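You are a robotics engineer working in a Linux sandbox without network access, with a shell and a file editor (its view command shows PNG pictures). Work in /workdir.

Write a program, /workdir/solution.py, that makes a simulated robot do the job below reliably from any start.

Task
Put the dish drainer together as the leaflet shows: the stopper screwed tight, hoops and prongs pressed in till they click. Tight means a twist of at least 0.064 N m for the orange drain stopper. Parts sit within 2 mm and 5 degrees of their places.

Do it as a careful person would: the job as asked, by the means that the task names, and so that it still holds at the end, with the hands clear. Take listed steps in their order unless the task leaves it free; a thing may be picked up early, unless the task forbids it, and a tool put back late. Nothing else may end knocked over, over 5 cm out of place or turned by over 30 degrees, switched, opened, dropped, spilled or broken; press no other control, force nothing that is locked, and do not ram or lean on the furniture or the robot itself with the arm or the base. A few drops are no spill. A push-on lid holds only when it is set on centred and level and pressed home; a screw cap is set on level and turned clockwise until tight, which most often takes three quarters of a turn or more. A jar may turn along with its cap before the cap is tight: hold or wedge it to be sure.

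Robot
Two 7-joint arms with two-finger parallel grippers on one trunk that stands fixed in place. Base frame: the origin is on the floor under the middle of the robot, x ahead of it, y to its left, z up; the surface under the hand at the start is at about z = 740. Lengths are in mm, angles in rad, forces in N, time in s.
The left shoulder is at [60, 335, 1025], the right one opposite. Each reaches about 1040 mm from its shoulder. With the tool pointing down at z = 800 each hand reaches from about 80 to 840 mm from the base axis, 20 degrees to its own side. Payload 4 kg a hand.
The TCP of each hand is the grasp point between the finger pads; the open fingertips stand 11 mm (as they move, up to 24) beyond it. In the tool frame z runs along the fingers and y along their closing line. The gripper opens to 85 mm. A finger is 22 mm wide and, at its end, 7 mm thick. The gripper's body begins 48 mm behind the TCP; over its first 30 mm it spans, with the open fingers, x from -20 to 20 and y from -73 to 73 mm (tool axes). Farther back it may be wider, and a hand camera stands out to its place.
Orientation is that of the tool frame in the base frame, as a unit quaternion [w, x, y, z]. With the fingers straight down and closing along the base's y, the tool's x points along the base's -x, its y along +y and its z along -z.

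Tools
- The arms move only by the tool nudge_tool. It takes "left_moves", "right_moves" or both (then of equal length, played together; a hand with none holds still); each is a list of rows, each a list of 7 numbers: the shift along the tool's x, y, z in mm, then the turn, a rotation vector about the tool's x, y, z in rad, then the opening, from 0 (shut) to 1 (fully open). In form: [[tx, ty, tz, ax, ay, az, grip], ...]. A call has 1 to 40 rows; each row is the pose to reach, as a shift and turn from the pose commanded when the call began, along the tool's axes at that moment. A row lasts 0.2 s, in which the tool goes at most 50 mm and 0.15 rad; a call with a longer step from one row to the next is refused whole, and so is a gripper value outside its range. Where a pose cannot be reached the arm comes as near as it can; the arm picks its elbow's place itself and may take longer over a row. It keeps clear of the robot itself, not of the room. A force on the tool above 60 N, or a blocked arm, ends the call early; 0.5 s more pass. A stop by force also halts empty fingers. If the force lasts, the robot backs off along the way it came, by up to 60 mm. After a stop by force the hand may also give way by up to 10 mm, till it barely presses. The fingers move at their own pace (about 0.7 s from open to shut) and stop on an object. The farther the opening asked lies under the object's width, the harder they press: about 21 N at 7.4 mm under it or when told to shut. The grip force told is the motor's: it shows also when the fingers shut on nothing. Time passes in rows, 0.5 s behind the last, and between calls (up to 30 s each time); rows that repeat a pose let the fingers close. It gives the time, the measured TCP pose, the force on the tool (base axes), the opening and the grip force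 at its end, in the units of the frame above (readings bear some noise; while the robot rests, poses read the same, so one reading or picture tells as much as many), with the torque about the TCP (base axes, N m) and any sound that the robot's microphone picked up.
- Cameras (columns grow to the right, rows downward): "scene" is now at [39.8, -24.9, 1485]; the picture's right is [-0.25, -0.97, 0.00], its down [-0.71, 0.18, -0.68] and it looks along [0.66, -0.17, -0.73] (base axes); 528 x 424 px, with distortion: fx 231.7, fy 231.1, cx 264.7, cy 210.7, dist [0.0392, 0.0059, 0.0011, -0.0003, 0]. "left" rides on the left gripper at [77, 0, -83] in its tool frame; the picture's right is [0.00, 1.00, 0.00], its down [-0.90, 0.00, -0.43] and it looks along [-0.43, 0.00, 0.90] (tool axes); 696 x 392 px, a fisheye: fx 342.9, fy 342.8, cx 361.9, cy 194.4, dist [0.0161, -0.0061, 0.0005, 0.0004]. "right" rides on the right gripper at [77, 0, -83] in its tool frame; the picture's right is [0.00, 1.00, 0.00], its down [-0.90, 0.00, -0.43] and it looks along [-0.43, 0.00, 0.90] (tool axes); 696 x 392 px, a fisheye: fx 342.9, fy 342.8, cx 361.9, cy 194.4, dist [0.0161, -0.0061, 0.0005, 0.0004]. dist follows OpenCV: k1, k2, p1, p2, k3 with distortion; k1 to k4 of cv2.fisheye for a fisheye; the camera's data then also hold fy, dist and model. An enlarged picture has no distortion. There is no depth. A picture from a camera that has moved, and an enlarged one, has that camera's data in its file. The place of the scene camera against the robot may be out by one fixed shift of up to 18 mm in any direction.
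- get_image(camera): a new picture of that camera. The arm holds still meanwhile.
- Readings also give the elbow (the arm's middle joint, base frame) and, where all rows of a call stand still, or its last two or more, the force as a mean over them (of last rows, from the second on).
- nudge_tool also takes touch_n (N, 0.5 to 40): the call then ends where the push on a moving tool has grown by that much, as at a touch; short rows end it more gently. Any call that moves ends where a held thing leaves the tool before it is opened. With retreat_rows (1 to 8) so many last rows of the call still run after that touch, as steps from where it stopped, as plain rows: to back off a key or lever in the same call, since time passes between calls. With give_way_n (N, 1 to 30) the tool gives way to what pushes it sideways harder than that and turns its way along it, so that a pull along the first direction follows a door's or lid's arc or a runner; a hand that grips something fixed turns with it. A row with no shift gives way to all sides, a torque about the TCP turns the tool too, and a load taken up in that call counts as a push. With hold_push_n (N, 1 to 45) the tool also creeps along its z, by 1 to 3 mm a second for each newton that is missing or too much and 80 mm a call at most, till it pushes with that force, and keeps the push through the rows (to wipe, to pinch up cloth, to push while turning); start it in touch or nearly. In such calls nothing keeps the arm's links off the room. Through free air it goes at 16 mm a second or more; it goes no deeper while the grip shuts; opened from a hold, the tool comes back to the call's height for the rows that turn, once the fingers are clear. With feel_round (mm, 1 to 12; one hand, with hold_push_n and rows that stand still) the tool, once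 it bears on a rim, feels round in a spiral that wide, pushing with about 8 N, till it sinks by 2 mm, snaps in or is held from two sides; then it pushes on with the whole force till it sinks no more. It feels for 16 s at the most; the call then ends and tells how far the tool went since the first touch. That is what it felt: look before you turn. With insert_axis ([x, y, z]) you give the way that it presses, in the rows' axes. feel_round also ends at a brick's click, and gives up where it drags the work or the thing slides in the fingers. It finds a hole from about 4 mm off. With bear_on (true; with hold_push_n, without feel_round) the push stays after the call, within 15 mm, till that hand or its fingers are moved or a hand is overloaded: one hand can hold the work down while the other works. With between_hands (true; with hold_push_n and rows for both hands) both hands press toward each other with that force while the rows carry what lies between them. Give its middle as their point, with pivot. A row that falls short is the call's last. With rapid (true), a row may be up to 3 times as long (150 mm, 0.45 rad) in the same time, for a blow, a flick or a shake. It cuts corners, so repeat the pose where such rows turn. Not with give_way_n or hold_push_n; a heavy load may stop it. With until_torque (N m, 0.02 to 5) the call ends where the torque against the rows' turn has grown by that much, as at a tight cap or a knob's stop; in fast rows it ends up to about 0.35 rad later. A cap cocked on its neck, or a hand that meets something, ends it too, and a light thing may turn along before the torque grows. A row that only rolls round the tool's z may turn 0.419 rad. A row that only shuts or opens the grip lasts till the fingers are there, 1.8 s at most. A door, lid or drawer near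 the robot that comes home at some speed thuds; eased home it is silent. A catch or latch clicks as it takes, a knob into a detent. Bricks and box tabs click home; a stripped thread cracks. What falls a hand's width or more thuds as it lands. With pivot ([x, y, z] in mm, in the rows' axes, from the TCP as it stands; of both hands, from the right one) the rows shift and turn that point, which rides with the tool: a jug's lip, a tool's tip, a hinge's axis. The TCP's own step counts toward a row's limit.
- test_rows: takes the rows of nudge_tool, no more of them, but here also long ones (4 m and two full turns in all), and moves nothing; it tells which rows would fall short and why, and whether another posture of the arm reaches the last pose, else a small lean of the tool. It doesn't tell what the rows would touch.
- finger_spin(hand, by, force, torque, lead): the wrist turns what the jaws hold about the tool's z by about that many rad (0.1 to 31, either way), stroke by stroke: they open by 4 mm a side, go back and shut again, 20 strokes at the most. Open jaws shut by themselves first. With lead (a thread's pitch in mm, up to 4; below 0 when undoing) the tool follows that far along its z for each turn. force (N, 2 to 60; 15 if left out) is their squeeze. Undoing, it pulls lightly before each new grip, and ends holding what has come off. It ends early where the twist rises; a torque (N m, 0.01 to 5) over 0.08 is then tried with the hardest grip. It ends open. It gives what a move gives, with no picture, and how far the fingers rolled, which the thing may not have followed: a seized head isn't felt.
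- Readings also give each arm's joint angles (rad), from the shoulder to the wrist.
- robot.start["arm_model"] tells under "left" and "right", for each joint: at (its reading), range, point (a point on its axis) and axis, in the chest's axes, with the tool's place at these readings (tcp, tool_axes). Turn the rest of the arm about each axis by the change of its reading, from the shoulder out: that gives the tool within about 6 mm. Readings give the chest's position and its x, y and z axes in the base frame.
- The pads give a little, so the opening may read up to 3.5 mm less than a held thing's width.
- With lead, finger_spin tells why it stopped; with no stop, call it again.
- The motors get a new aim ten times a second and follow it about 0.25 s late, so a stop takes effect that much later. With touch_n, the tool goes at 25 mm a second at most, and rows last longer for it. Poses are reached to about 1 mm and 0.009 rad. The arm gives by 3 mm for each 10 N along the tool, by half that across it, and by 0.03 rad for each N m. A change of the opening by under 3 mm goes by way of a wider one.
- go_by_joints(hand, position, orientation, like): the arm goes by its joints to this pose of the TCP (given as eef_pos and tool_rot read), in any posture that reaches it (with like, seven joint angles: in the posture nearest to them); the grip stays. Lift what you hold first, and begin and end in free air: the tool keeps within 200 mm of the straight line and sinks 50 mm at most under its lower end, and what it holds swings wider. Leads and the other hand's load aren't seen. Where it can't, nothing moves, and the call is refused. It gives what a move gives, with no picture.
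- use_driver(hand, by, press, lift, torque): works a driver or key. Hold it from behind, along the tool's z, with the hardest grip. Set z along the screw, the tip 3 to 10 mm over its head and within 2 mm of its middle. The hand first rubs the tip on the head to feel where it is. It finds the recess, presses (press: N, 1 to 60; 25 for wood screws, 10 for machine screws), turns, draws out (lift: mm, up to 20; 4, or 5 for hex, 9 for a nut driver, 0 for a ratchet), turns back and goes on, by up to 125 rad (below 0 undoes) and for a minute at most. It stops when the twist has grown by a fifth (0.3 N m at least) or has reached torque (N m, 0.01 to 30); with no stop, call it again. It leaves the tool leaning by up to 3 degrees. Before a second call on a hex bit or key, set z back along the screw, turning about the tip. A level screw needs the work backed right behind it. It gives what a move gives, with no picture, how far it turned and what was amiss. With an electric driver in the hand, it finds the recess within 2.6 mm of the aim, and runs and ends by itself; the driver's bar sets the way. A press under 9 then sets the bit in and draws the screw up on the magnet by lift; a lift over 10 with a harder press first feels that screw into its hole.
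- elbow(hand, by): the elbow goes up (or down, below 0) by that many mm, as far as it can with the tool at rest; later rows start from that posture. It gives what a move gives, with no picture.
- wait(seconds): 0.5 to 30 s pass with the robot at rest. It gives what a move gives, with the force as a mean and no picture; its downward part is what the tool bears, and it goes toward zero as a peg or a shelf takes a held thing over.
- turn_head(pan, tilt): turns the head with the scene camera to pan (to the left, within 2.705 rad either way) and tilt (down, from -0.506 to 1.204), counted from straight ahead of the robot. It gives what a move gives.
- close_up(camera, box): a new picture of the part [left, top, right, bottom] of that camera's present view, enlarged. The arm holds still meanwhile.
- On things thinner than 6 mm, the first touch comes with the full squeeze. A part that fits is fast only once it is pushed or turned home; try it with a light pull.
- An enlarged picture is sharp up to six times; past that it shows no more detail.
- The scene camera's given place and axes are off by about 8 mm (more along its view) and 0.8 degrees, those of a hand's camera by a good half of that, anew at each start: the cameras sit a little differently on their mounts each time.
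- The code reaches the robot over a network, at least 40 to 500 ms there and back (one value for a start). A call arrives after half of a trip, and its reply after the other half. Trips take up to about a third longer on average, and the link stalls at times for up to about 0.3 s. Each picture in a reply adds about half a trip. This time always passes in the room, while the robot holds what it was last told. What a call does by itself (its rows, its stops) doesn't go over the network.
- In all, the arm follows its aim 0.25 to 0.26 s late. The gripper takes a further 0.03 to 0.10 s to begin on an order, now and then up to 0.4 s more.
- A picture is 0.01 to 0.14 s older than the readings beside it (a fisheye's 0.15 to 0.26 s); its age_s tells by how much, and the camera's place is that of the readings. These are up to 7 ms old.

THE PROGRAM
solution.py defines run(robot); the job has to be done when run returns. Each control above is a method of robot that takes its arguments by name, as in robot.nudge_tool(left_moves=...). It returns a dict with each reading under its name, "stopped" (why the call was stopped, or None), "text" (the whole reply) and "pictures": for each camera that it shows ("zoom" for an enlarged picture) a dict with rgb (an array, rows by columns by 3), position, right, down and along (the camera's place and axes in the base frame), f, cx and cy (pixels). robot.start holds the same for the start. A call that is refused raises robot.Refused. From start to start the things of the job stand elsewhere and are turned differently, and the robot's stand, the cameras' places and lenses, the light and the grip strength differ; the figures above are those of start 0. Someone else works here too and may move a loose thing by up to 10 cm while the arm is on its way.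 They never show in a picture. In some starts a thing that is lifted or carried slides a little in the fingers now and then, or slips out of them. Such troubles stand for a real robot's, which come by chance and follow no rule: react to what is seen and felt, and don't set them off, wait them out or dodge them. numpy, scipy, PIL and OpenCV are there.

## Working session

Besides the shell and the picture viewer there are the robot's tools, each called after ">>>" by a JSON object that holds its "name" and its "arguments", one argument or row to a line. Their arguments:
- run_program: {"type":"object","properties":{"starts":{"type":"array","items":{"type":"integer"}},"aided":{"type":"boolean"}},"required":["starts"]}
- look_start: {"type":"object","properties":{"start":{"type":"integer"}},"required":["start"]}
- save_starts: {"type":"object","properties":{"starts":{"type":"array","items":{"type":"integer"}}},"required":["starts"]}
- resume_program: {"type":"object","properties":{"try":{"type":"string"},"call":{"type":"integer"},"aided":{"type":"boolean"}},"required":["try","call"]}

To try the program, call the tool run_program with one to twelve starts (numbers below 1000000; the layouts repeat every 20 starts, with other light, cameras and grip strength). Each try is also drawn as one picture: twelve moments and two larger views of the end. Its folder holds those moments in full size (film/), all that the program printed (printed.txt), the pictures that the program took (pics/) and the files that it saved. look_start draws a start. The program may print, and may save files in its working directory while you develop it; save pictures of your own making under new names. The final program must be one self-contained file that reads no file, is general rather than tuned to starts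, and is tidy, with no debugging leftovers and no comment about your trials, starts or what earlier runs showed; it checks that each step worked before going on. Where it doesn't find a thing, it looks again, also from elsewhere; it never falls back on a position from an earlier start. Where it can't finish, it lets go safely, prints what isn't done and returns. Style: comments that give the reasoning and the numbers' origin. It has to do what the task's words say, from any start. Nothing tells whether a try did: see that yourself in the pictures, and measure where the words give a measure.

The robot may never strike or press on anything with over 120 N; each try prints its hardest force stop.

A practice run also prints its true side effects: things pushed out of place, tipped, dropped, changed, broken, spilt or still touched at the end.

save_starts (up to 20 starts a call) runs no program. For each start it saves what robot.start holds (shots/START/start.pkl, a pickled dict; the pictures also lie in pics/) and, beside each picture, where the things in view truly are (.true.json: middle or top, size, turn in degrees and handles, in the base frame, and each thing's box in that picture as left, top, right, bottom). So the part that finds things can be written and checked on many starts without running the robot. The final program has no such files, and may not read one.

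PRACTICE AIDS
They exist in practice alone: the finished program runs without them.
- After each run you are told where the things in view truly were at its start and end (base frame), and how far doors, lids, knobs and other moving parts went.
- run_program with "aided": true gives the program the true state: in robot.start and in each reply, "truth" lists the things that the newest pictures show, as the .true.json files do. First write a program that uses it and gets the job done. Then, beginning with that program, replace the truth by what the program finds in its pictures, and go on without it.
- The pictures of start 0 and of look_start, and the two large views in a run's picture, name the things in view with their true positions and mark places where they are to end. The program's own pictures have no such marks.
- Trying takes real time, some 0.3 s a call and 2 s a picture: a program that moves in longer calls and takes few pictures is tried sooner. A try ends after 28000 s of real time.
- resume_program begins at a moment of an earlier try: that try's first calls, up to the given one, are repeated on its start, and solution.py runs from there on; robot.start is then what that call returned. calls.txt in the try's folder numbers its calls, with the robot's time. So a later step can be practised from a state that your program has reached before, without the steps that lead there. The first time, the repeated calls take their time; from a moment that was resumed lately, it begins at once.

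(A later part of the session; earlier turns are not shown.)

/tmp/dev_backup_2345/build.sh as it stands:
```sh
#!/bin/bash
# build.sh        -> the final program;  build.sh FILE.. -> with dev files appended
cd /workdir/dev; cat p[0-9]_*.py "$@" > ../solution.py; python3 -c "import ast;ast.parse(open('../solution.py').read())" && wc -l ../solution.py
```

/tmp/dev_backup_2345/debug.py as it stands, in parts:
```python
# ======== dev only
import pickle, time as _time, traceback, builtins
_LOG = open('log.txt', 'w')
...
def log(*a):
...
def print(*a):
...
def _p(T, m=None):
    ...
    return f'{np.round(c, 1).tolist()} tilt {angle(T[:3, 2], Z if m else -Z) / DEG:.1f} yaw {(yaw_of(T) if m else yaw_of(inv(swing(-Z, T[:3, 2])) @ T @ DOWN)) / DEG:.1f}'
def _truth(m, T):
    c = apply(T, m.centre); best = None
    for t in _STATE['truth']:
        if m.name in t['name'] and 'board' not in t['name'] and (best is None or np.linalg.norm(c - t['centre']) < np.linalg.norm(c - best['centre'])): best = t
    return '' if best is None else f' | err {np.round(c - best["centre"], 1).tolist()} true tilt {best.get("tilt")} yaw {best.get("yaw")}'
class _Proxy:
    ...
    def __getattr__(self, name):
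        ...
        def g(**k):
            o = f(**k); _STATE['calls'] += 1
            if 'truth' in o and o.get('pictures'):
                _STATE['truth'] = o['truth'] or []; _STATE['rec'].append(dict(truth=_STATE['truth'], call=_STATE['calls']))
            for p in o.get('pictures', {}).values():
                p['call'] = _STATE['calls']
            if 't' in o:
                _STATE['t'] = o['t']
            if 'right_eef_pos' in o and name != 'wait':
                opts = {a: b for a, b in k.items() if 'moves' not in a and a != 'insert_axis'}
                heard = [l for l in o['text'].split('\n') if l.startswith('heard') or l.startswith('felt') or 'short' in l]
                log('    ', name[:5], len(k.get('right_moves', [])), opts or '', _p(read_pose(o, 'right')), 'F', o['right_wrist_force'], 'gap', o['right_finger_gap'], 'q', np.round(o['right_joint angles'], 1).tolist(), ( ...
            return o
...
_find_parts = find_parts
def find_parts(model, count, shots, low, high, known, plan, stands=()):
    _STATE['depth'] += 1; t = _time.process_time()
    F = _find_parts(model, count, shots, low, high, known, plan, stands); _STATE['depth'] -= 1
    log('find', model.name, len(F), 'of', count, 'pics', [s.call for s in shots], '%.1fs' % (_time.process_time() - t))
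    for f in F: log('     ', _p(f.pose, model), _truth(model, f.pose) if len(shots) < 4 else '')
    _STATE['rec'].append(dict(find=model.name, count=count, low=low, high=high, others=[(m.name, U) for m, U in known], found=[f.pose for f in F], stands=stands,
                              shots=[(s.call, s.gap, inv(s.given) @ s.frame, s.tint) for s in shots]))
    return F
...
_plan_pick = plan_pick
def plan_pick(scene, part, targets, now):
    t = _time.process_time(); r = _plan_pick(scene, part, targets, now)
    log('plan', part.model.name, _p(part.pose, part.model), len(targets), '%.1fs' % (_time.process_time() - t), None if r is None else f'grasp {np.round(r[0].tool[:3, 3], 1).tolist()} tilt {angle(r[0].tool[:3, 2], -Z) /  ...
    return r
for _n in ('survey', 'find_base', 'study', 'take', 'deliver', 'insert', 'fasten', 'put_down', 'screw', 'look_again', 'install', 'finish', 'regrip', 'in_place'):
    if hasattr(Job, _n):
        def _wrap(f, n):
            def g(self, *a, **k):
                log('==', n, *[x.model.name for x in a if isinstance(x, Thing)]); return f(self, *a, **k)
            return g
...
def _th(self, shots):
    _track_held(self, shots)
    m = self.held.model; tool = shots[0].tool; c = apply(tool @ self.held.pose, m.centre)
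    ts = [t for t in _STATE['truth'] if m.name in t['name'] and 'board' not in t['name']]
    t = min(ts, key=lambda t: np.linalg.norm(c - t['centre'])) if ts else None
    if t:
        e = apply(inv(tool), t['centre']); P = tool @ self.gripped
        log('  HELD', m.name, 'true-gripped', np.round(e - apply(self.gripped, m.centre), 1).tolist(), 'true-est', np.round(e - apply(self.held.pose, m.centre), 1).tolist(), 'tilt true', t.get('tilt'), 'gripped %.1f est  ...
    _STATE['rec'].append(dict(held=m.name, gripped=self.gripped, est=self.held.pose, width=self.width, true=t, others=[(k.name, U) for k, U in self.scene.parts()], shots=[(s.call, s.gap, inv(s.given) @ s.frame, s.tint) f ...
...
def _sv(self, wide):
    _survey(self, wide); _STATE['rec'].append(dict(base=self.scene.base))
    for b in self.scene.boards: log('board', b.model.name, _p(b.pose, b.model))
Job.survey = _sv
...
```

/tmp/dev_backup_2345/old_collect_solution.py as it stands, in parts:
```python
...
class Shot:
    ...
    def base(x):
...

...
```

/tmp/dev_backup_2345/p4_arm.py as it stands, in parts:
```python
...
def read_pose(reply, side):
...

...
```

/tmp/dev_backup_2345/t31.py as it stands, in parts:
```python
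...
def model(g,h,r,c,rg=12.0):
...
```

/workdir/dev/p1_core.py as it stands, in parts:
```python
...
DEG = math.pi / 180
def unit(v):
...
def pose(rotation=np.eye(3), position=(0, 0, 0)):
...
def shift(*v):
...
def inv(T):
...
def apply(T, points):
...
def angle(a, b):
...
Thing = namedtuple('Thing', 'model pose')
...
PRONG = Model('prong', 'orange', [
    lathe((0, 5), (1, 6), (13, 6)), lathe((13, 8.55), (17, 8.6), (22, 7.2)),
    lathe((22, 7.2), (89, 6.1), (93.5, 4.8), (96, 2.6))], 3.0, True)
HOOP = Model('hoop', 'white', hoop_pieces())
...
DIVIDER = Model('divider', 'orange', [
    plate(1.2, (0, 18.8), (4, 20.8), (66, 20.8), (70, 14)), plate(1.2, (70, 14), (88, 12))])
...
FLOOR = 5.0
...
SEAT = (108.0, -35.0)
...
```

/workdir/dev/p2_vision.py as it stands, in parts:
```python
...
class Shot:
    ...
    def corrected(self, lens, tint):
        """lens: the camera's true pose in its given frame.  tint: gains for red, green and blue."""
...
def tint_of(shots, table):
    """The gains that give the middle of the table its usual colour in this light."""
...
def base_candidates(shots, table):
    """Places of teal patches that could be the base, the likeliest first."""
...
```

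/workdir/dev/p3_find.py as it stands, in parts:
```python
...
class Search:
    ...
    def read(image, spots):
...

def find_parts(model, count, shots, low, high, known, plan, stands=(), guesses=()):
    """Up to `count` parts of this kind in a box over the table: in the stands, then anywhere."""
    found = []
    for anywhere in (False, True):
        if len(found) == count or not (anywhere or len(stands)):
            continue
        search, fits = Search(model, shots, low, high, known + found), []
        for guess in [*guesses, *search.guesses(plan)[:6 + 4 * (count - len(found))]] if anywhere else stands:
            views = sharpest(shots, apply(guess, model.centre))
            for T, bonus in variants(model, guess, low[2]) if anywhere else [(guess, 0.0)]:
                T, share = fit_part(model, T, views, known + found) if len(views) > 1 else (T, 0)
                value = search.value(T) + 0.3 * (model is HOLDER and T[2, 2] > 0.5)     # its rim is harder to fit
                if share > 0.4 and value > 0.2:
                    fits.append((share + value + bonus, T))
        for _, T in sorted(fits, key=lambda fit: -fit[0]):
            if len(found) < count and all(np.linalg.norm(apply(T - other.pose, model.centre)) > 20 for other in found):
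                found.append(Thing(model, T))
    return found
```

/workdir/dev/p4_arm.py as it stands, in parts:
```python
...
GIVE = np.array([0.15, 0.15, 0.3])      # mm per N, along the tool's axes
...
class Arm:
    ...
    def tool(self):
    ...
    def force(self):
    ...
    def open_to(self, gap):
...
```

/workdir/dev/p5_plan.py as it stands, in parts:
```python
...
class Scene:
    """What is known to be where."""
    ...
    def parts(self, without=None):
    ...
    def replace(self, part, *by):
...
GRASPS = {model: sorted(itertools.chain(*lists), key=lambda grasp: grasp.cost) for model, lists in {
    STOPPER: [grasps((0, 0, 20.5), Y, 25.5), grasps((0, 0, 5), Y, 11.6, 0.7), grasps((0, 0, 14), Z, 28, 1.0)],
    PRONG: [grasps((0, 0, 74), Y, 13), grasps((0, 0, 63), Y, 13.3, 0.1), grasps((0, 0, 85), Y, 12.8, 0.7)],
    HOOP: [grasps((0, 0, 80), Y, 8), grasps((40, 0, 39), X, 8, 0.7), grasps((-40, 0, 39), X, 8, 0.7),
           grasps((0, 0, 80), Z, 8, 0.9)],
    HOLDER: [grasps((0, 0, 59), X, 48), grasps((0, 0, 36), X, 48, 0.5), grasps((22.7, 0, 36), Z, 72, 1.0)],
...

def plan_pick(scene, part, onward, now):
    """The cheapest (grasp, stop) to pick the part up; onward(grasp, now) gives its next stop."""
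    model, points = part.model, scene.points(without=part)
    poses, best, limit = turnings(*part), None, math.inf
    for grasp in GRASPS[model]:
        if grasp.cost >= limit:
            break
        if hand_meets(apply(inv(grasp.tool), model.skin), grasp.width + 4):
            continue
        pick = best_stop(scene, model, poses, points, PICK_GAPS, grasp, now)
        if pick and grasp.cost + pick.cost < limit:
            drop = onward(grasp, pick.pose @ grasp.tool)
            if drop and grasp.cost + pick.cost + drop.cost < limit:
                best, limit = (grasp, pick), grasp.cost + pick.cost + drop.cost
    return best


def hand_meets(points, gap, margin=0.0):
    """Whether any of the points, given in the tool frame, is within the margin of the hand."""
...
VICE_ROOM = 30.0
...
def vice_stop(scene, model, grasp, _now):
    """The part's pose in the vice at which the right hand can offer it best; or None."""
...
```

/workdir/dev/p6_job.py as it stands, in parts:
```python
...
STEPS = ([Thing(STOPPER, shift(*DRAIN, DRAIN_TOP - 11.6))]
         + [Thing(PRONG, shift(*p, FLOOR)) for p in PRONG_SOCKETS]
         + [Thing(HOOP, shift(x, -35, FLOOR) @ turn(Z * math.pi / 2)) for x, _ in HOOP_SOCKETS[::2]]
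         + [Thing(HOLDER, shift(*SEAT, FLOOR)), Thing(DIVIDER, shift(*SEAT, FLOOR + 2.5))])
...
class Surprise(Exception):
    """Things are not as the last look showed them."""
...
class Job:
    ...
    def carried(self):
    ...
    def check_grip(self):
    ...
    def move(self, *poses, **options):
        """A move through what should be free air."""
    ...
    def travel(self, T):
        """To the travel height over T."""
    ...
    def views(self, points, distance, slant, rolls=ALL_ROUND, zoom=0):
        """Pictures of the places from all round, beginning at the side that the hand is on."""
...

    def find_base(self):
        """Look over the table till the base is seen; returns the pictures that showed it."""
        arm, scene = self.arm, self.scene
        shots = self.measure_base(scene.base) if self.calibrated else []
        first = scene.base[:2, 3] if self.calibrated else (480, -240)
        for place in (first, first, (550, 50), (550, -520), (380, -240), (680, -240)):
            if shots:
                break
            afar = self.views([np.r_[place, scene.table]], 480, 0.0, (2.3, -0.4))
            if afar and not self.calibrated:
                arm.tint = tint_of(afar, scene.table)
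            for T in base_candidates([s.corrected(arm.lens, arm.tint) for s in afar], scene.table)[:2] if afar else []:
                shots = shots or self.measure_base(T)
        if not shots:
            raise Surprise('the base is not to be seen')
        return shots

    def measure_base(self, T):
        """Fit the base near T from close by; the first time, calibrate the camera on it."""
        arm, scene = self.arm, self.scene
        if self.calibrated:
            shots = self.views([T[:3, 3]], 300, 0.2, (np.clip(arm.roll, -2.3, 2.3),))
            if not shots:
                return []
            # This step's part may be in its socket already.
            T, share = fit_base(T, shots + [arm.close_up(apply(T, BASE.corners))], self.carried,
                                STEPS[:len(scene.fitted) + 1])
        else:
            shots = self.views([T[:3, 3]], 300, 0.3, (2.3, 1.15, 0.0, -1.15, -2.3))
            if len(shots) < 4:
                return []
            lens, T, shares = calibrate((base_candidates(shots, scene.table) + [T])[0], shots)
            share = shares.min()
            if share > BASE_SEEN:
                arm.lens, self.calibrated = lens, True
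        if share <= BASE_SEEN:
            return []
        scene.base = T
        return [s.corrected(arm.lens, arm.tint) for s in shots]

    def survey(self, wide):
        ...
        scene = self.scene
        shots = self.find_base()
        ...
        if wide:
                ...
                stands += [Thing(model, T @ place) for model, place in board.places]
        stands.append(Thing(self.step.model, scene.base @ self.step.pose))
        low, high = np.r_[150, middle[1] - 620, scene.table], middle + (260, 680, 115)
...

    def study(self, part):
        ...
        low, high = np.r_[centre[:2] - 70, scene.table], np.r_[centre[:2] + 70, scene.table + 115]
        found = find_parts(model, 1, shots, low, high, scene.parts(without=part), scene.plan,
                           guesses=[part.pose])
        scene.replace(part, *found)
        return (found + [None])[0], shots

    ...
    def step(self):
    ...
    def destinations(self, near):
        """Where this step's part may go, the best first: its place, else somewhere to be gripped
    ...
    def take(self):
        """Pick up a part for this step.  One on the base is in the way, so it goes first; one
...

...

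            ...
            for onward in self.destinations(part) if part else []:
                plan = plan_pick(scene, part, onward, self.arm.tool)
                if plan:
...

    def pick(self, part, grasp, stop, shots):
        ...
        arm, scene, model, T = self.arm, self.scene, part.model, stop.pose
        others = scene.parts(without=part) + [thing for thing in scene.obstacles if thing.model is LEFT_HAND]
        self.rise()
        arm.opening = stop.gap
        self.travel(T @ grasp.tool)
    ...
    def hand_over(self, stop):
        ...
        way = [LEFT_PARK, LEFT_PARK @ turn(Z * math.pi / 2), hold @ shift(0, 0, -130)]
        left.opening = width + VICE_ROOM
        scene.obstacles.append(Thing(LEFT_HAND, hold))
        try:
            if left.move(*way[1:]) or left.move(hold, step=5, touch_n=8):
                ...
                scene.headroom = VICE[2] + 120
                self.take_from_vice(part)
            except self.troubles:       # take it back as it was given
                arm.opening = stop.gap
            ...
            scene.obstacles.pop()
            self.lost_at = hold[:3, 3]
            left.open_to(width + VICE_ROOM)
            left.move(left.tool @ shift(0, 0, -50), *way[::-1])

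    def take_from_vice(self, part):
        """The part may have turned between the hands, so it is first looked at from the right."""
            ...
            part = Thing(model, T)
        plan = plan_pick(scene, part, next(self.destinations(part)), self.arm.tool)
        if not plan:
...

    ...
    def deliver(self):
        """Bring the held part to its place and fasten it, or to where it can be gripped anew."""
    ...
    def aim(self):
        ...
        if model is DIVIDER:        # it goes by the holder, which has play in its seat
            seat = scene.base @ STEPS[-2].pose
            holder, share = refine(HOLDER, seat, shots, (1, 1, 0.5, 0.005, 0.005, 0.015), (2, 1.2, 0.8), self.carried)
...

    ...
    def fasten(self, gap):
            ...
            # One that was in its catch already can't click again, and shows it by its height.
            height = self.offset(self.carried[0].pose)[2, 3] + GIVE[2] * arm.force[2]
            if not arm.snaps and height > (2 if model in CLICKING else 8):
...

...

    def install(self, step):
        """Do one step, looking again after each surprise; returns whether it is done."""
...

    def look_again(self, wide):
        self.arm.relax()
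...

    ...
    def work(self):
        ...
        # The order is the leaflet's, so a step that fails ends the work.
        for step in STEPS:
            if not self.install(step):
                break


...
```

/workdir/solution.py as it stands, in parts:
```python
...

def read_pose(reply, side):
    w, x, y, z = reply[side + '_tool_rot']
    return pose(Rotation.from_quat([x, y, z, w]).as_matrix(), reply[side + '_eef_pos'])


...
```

```bash
cd /workdir/dev; cat > sub.py <<'E'
def sub(f, *pairs):
    s=open(f).read()
    for a,b in pairs:
        assert s.count(a)==1,(f,a[:80],s.count(a))
        s=s.replace(a,b)
    open(f,'w').write(s)
def between(f,a,b,new):
    s=open(f).read(); i=s.index(a); j=s.index(b,i); open(f,'w').write(s[:i]+new+s[j:])
E
python3 - <<'E'
from sub import *
between('p6_job.py','    def find_base(self):','    def measure_base','''    def base_guesses(self):
        """Where the base may be: where it was, then wherever a look over the table shows teal."""
        arm, scene, first = self.arm, self.scene, (480, -240)
        if self.calibrated:
            first = scene.base[:2, 3]
            yield scene.base
        for place in (first, first, (550, 50), (550, -520), (380, -240), (680, -240)):
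            shots = self.views([np.r_[place, scene.table]], 480, 0.0, (2.3, -0.4))
            if shots:
                arm.tint = arm.tint if self.calibrated else tint_of(shots, scene.table)
                yield from base_candidates([s.corrected(arm.lens, arm.tint) for s in shots], scene.table)[:2]

    def find_base(self):
        """Look till the base is seen; returns the pictures that showed it."""
        for T in self.base_guesses():
            shots = self.measure_base(T)
            if shots:
                return shots
        raise Surprise('the base is not to be seen')

''')
between('p6_job.py','    def install(self, step):','    def look_again','''    def install(self):
        """Do the next step, looking again after each surprise; returns whether it is done."""
        count, stale = len(self.scene.fitted), self.scene.plan is None
        for attempt in range(12):
            try:
                if stale:
                    self.look_again(wide=attempt > 2)
                stale = False
                if self.held is None:
                    self.take()
                self.deliver()
            except self.troubles as trouble:
                print(f'Looking again: {trouble}.')
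                stale = True
            if len(self.scene.fitted) > count:
                self.lost_at = None
                return True
        return False

''')
sub('p6_job.py',
("""        for step in STEPS:
            if not self.install(step):
""","""        for _ in STEPS:
            if not self.install():
"""),
("[2, 3] + GIVE[2] * arm.force[2]","[2, 3]"),
("""        found = find_parts(model, 1, shots, low, high, scene.parts(without=part), scene.plan,
                           guesses=[part.pose])
""","""        others = scene.parts(without=part)
        found = shots and find_parts(model, 1, shots, low, high, others, scene.plan, guesses=[part.pose])
"""),
("""        left.opening = width + VICE_ROOM
""","""        left.opening = width + VICE_ROOM
        onward = next(self.destinations(self.carried[0]))
"""),
("self.take_from_vice(part)\n","self.take_from_vice(part, onward)\n"),
("def take_from_vice(self, part):","def take_from_vice(self, part, onward):"),
("plan_pick(scene, part, next(self.destinations(part)), self.arm.tool)","plan_pick(scene, part, onward, self.arm.tool)"),
("            self.lost_at = hold[:3, 3]\n","            self.lost_at = self.lost_at if self.held else hold[:3, 3]\n"),
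("seat = scene.base @ STEPS[-2].pose","seat = scene.base @ shift(*SEAT, FLOOR)"),
("stands.append(Thing(self.step.model, scene.base @ self.step.pose))","stands.append(Thing(self.step.model, self.place))"),
)
sub('debug.py',
("""_p(read_pose(o, 'right')), 'F', o['right_wrist_force'], 'gap', o['right_finger_gap'], 'q', np.round(o['right_joint angles'], 1).tolist(),""",
 """sd[0].upper(), _p(read_pose(o, sd)), 'F', o[sd + '_wrist_force'], 'gap', o[sd + '_finger_gap'], 'q', np.round(o[sd + '_joint angles'], 1).tolist(),"""),
("""                opts = {""","""                sd = 'left' if 'left_moves' in k else 'right'
                opts = {"""),
("len(k.get('right_moves', []))","len(k.get(sd + '_moves', []))"),
("def _truth(m, T):","""def read_pose(reply, side):
    w, x, y, z = reply[side + '_tool_rot']
    return pose(Rotation.from_quat([x, y, z, w]).as_matrix(), reply[side + '_eef_pos'])
def _truth(m, T):"""),
("known, plan, stands=()):\n    _STATE","known, plan, stands=(), guesses=()):\n    _STATE"),
("known, plan, stands); _STATE","known, plan, stands, guesses); _STATE"),
("stands=stands,","stands=stands, guesses=guesses,"),
("""    log('find', model.name, len(F), 'of', count, 'pics', [s.call for s in shots], '%.1fs' % (_time.process_time() - t))""",
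 """    if count: log('find', model.name, len(F), 'of', count, 'pics', [s.call for s in shots][-3:], '%.1fs' % (_time.process_time() - t), 'rss', resource.getrusage(resource.RUSAGE_SELF).ru_maxrss // 1024)"""),
("import pickle,","import resource, pickle,"),
("def plan_pick(scene, part, targets, now):","def plan_pick(scene, part, onward, now):"),
("_plan_pick(scene, part, targets, now)","_plan_pick(scene, part, onward, now)"),
("len(targets), ","getattr(onward, 'func', onward).__name__, "),
("'finish', 'regrip', 'in_place'):","'finish', 'regrip', 'in_place', 'hand_over', 'take_from_vice'):"),
("log('==', n, *[x.model.name for x in a if isinstance(x, Thing)])","log('==', n, self.step.model.name if len(self.scene.fitted) < 13 else '')"),
("    m = self.held.model; tool","    self.gripped, self.width = inv(self.grasp.tool), self.grasp.width\n    m = self.held.model; tool"),
("self.scene.boards","self.scene.obstacles"),
)
E
cat > mode_drop.py <<'E'
# ======== dev only: drop parts on the way, to practise the recovery
ORDER, LAST = (5, 1, 11, 12, 0, 6), 6
STEPS[:] = [STEPS[k] for k in ORDER] + [s for k, s in enumerate(STEPS) if k not in ORDER]
_dropped = set()
_insert = Job.insert
def _ins(self, place):
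    k = len(self.scene.fitted)
    if k not in _dropped:
        _dropped.add(k)
        rng = np.random.default_rng(int(abs(self.scene.base[0, 3]) * 1000) + k)
        way = (place @ inv(self.held.pose) - self.arm.tool)[:3, 3] * (1, 1, 0)
        self.travel(shift(rng.uniform(0, 1) * way) @ self.arm.tool)
        self.arm.opening = self.grasp.width + 8
        log('DROP', self.held.model.name)
        self.arm.move(shift(25 * unit(way)) @ self.arm.tool, step=12)
        self.arm.open_to(0); self.check_grip()
    return _insert(self, place)
Job.insert = _ins
_install = Job.install
Job.install = lambda self: len(self.scene.fitted) < LAST and _install(self)
E
cp debug.py /tmp/debug.py; python3 - <<'E'
s=open('/workdir/dev/debug.py').read()
E
./build.sh debug.py mode_drop.py
export OMP_NUM_THREADS=1 OPENBLAS_NUM_THREADS=1; cat > t36.py <<'E'
from rec import *
sc=Scene(); sc.base=shift(550,-250,740)
for m in (PRONG,HOOP,DIVIDER):
    t=time.time()
    ok={}
    for g in GRASPS[m]:
        if abs(g.tool[0,3])>1e9 or hand_meets(apply(inv(g.tool),m.skin),g.width+4): continue
        s=vice_stop(sc,m,g,None)
        pad=apply(g.tool,(0,0,0)); key=(round(g.width,1),round(angle(g.tool[:3,2],-Z)/DEG),int(np.sign(round(g.tool[2,0],2))))
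        ok.setdefault(key,[]).append(s is not None)
    print(m.name,time.time()-t)
    for w in sorted({k[0] for k in ok}):
        for c in (-1,1): print('  w',w,'cam',c,' '.join('%d:%d%%'%(k[1],100*np.mean(v)) for k,v in sorted(ok.items()) if k[0]==w and k[2]==c))
E
python3 t36.py
```

```text
2044 ../solution.py
prong 6.9953086376190186
  w 12.8 cam -1 15:100% 30:100% 45:100% 60:100% 75:100% 90:100% 105:100% 120:0% 135:0% 150:0%
  w 12.8 cam 1 15:100% 30:100% 45:100% 60:100% 75:100% 90:100% 105:0% 120:0% 135:0% 150:0%
  w 13 cam -1 15:100% 30:100% 45:100% 60:100% 75:100% 90:100% 105:100% 120:0% 135:0% 150:0%
  w 13 cam 1 15:100% 30:100% 45:100% 60:100% 75:100% 90:100% 105:0% 120:0% 135:0% 150:0%
  w 13.3 cam -1 15:100% 30:100% 45:100% 60:100% 75:88% 90:88% 105:77% 120:0% 135:0% 150:0% 165:0%
  w 13.3 cam 1 15:100% 30:100% 45:100% 60:100% 75:88% 90:88% 105:0% 120:0% 135:0% 150:0% 165:0%
hoop 0.8562121391296387
  w 8 cam -1 15:100% 30:100% 45:77% 60:66% 75:66% 90:66% 105:0% 120:0% 135:0% 150:0% 165:0%
  w 8 cam 1 15:100% 30:100% 45:77% 60:66% 75:37% 90:0% 105:0% 120:0% 135:0% 150:0% 165:0%
divider 0.843043327331543
  w 2.4 cam -1 15:100% 30:100% 45:33% 60:0% 75:0% 90:0% 105:0% 120:0% 135:0% 150:0%
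  w 2.4 cam 1 15:100% 30:100% 45:33% 60:0% 75:0% 90:0% 105:0% 120:0% 135:0% 150:0%
  w 28 cam -1 15:100% 30:100% 45:100% 60:100% 75:100% 90:100% 105:100% 120:0% 135:0% 150:0%
  w 28 cam 1 15:100% 30:100% 45:100% 60:100% 75:100% 90:0% 105:0% 120:0% 135:0% 150:0%
  w 41.6 cam -1 15:100% 30:100% 45:100% 60:100% 75:100% 90:100% 105:44% 120:0% 135:0% 150:0% 165:0%
  w 41.6 cam 1 15:100% 30:100% 45:100% 60:100% 75:100% 90:0% 105:0% 120:0% 135:0% 150:0% 165:0%
```

```bash
cd /workdir; ls dev runs; wc -l dev/p[0-9]_*.py; cat dev/build.sh; cat dev/mode_drop.py
```

```text
dev:
ba.pkl
ba.py
base0.py
build.sh
cal.pkl
cal3.pkl
collect.py
debug.py
held.py
lib.py
mode_drop.py
mode_survey.py
mont.py
off.py
old_collect_solution.py
p1_core.py
p2_vision.py
p3_find.py
p4_arm.py
p5_plan.py
p6_job.py
poses.pkl
rec.py
samples.pkl
sub.py
t1.py
t10.py
t11.py
t12.py
t2.py
t20.py
t21.py
t22.py
t23.py
t24.py
t25.py
t26.py
t27.py
t3.py
t30.py
t31.py
t32.py
t33.py
t34.py
t35.py
t36.py
t4.py
t5.py
t6.py
t7.py
t8.py
t9.py
v1.py
v2.py

runs:
002_start3
003_start3
004_start3
005_start3
006_start3
007_start3
008_start3
009_start0
009_start11
009_start12
009_start5
010_start101
010_start103
010_start104
010_start108
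010_start110
010_start117
010_start118
010_start119
011_start1
011_start3
012_start1
012_start3
013_start20
013_start21
013_start22
013_start23
013_start24
013_start25
013_start26
013_start27
013_start28
013_start29
014_start30
014_start31
014_start32
014_start33
014_start34
014_start35
014_start36
014_start37
014_start38
014_start39
015_start40
015_start41
015_start42
015_start43
015_start44
015_start45
015_start48
015_start52
015_start58
015_start59
  254 dev/p1_core.py
  370 dev/p2_vision.py
  231 dev/p3_find.py
  213 dev/p4_arm.py
  235 dev/p5_plan.py
  621 dev/p6_job.py
 1924 total
#!/bin/bash
# build.sh        -> the final program;  build.sh FILE.. -> with dev files appended
cd /workdir/dev; cat p[0-9]_*.py "$@" > ../solution.py; python3 -c "import ast;ast.parse(open('../solution.py').read())" && wc -l ../solution.py
# ======== dev only: drop parts on the way, to practise the recovery
ORDER, LAST = (5, 1, 11, 12, 0, 6), 6
STEPS[:] = [STEPS[k] for k in ORDER] + [s for k, s in enumerate(STEPS) if k not in ORDER]
_dropped = set()
_insert = Job.insert
def _ins(self, place):
    k = len(self.scene.fitted)
    if k not in _dropped:
        _dropped.add(k)
        rng = np.random.default_rng(int(abs(self.scene.base[0, 3]) * 1000) + k)
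        way = (place @ inv(self.held.pose) - self.arm.tool)[:3, 3] * (1, 1, 0)
        self.travel(shift(rng.uniform(0, 1) * way) @ self.arm.tool)
        self.arm.opening = self.grasp.width + 8
        log('DROP', self.held.model.name)
        self.arm.move(shift(25 * unit(way)) @ self.arm.tool, step=12)
        self.arm.open_to(0); self.check_grip()
    return _insert(self, place)
Job.insert = _ins
_install = Job.install
Job.install = lambda self: len(self.scene.fitted) < LAST and _install(self)
```

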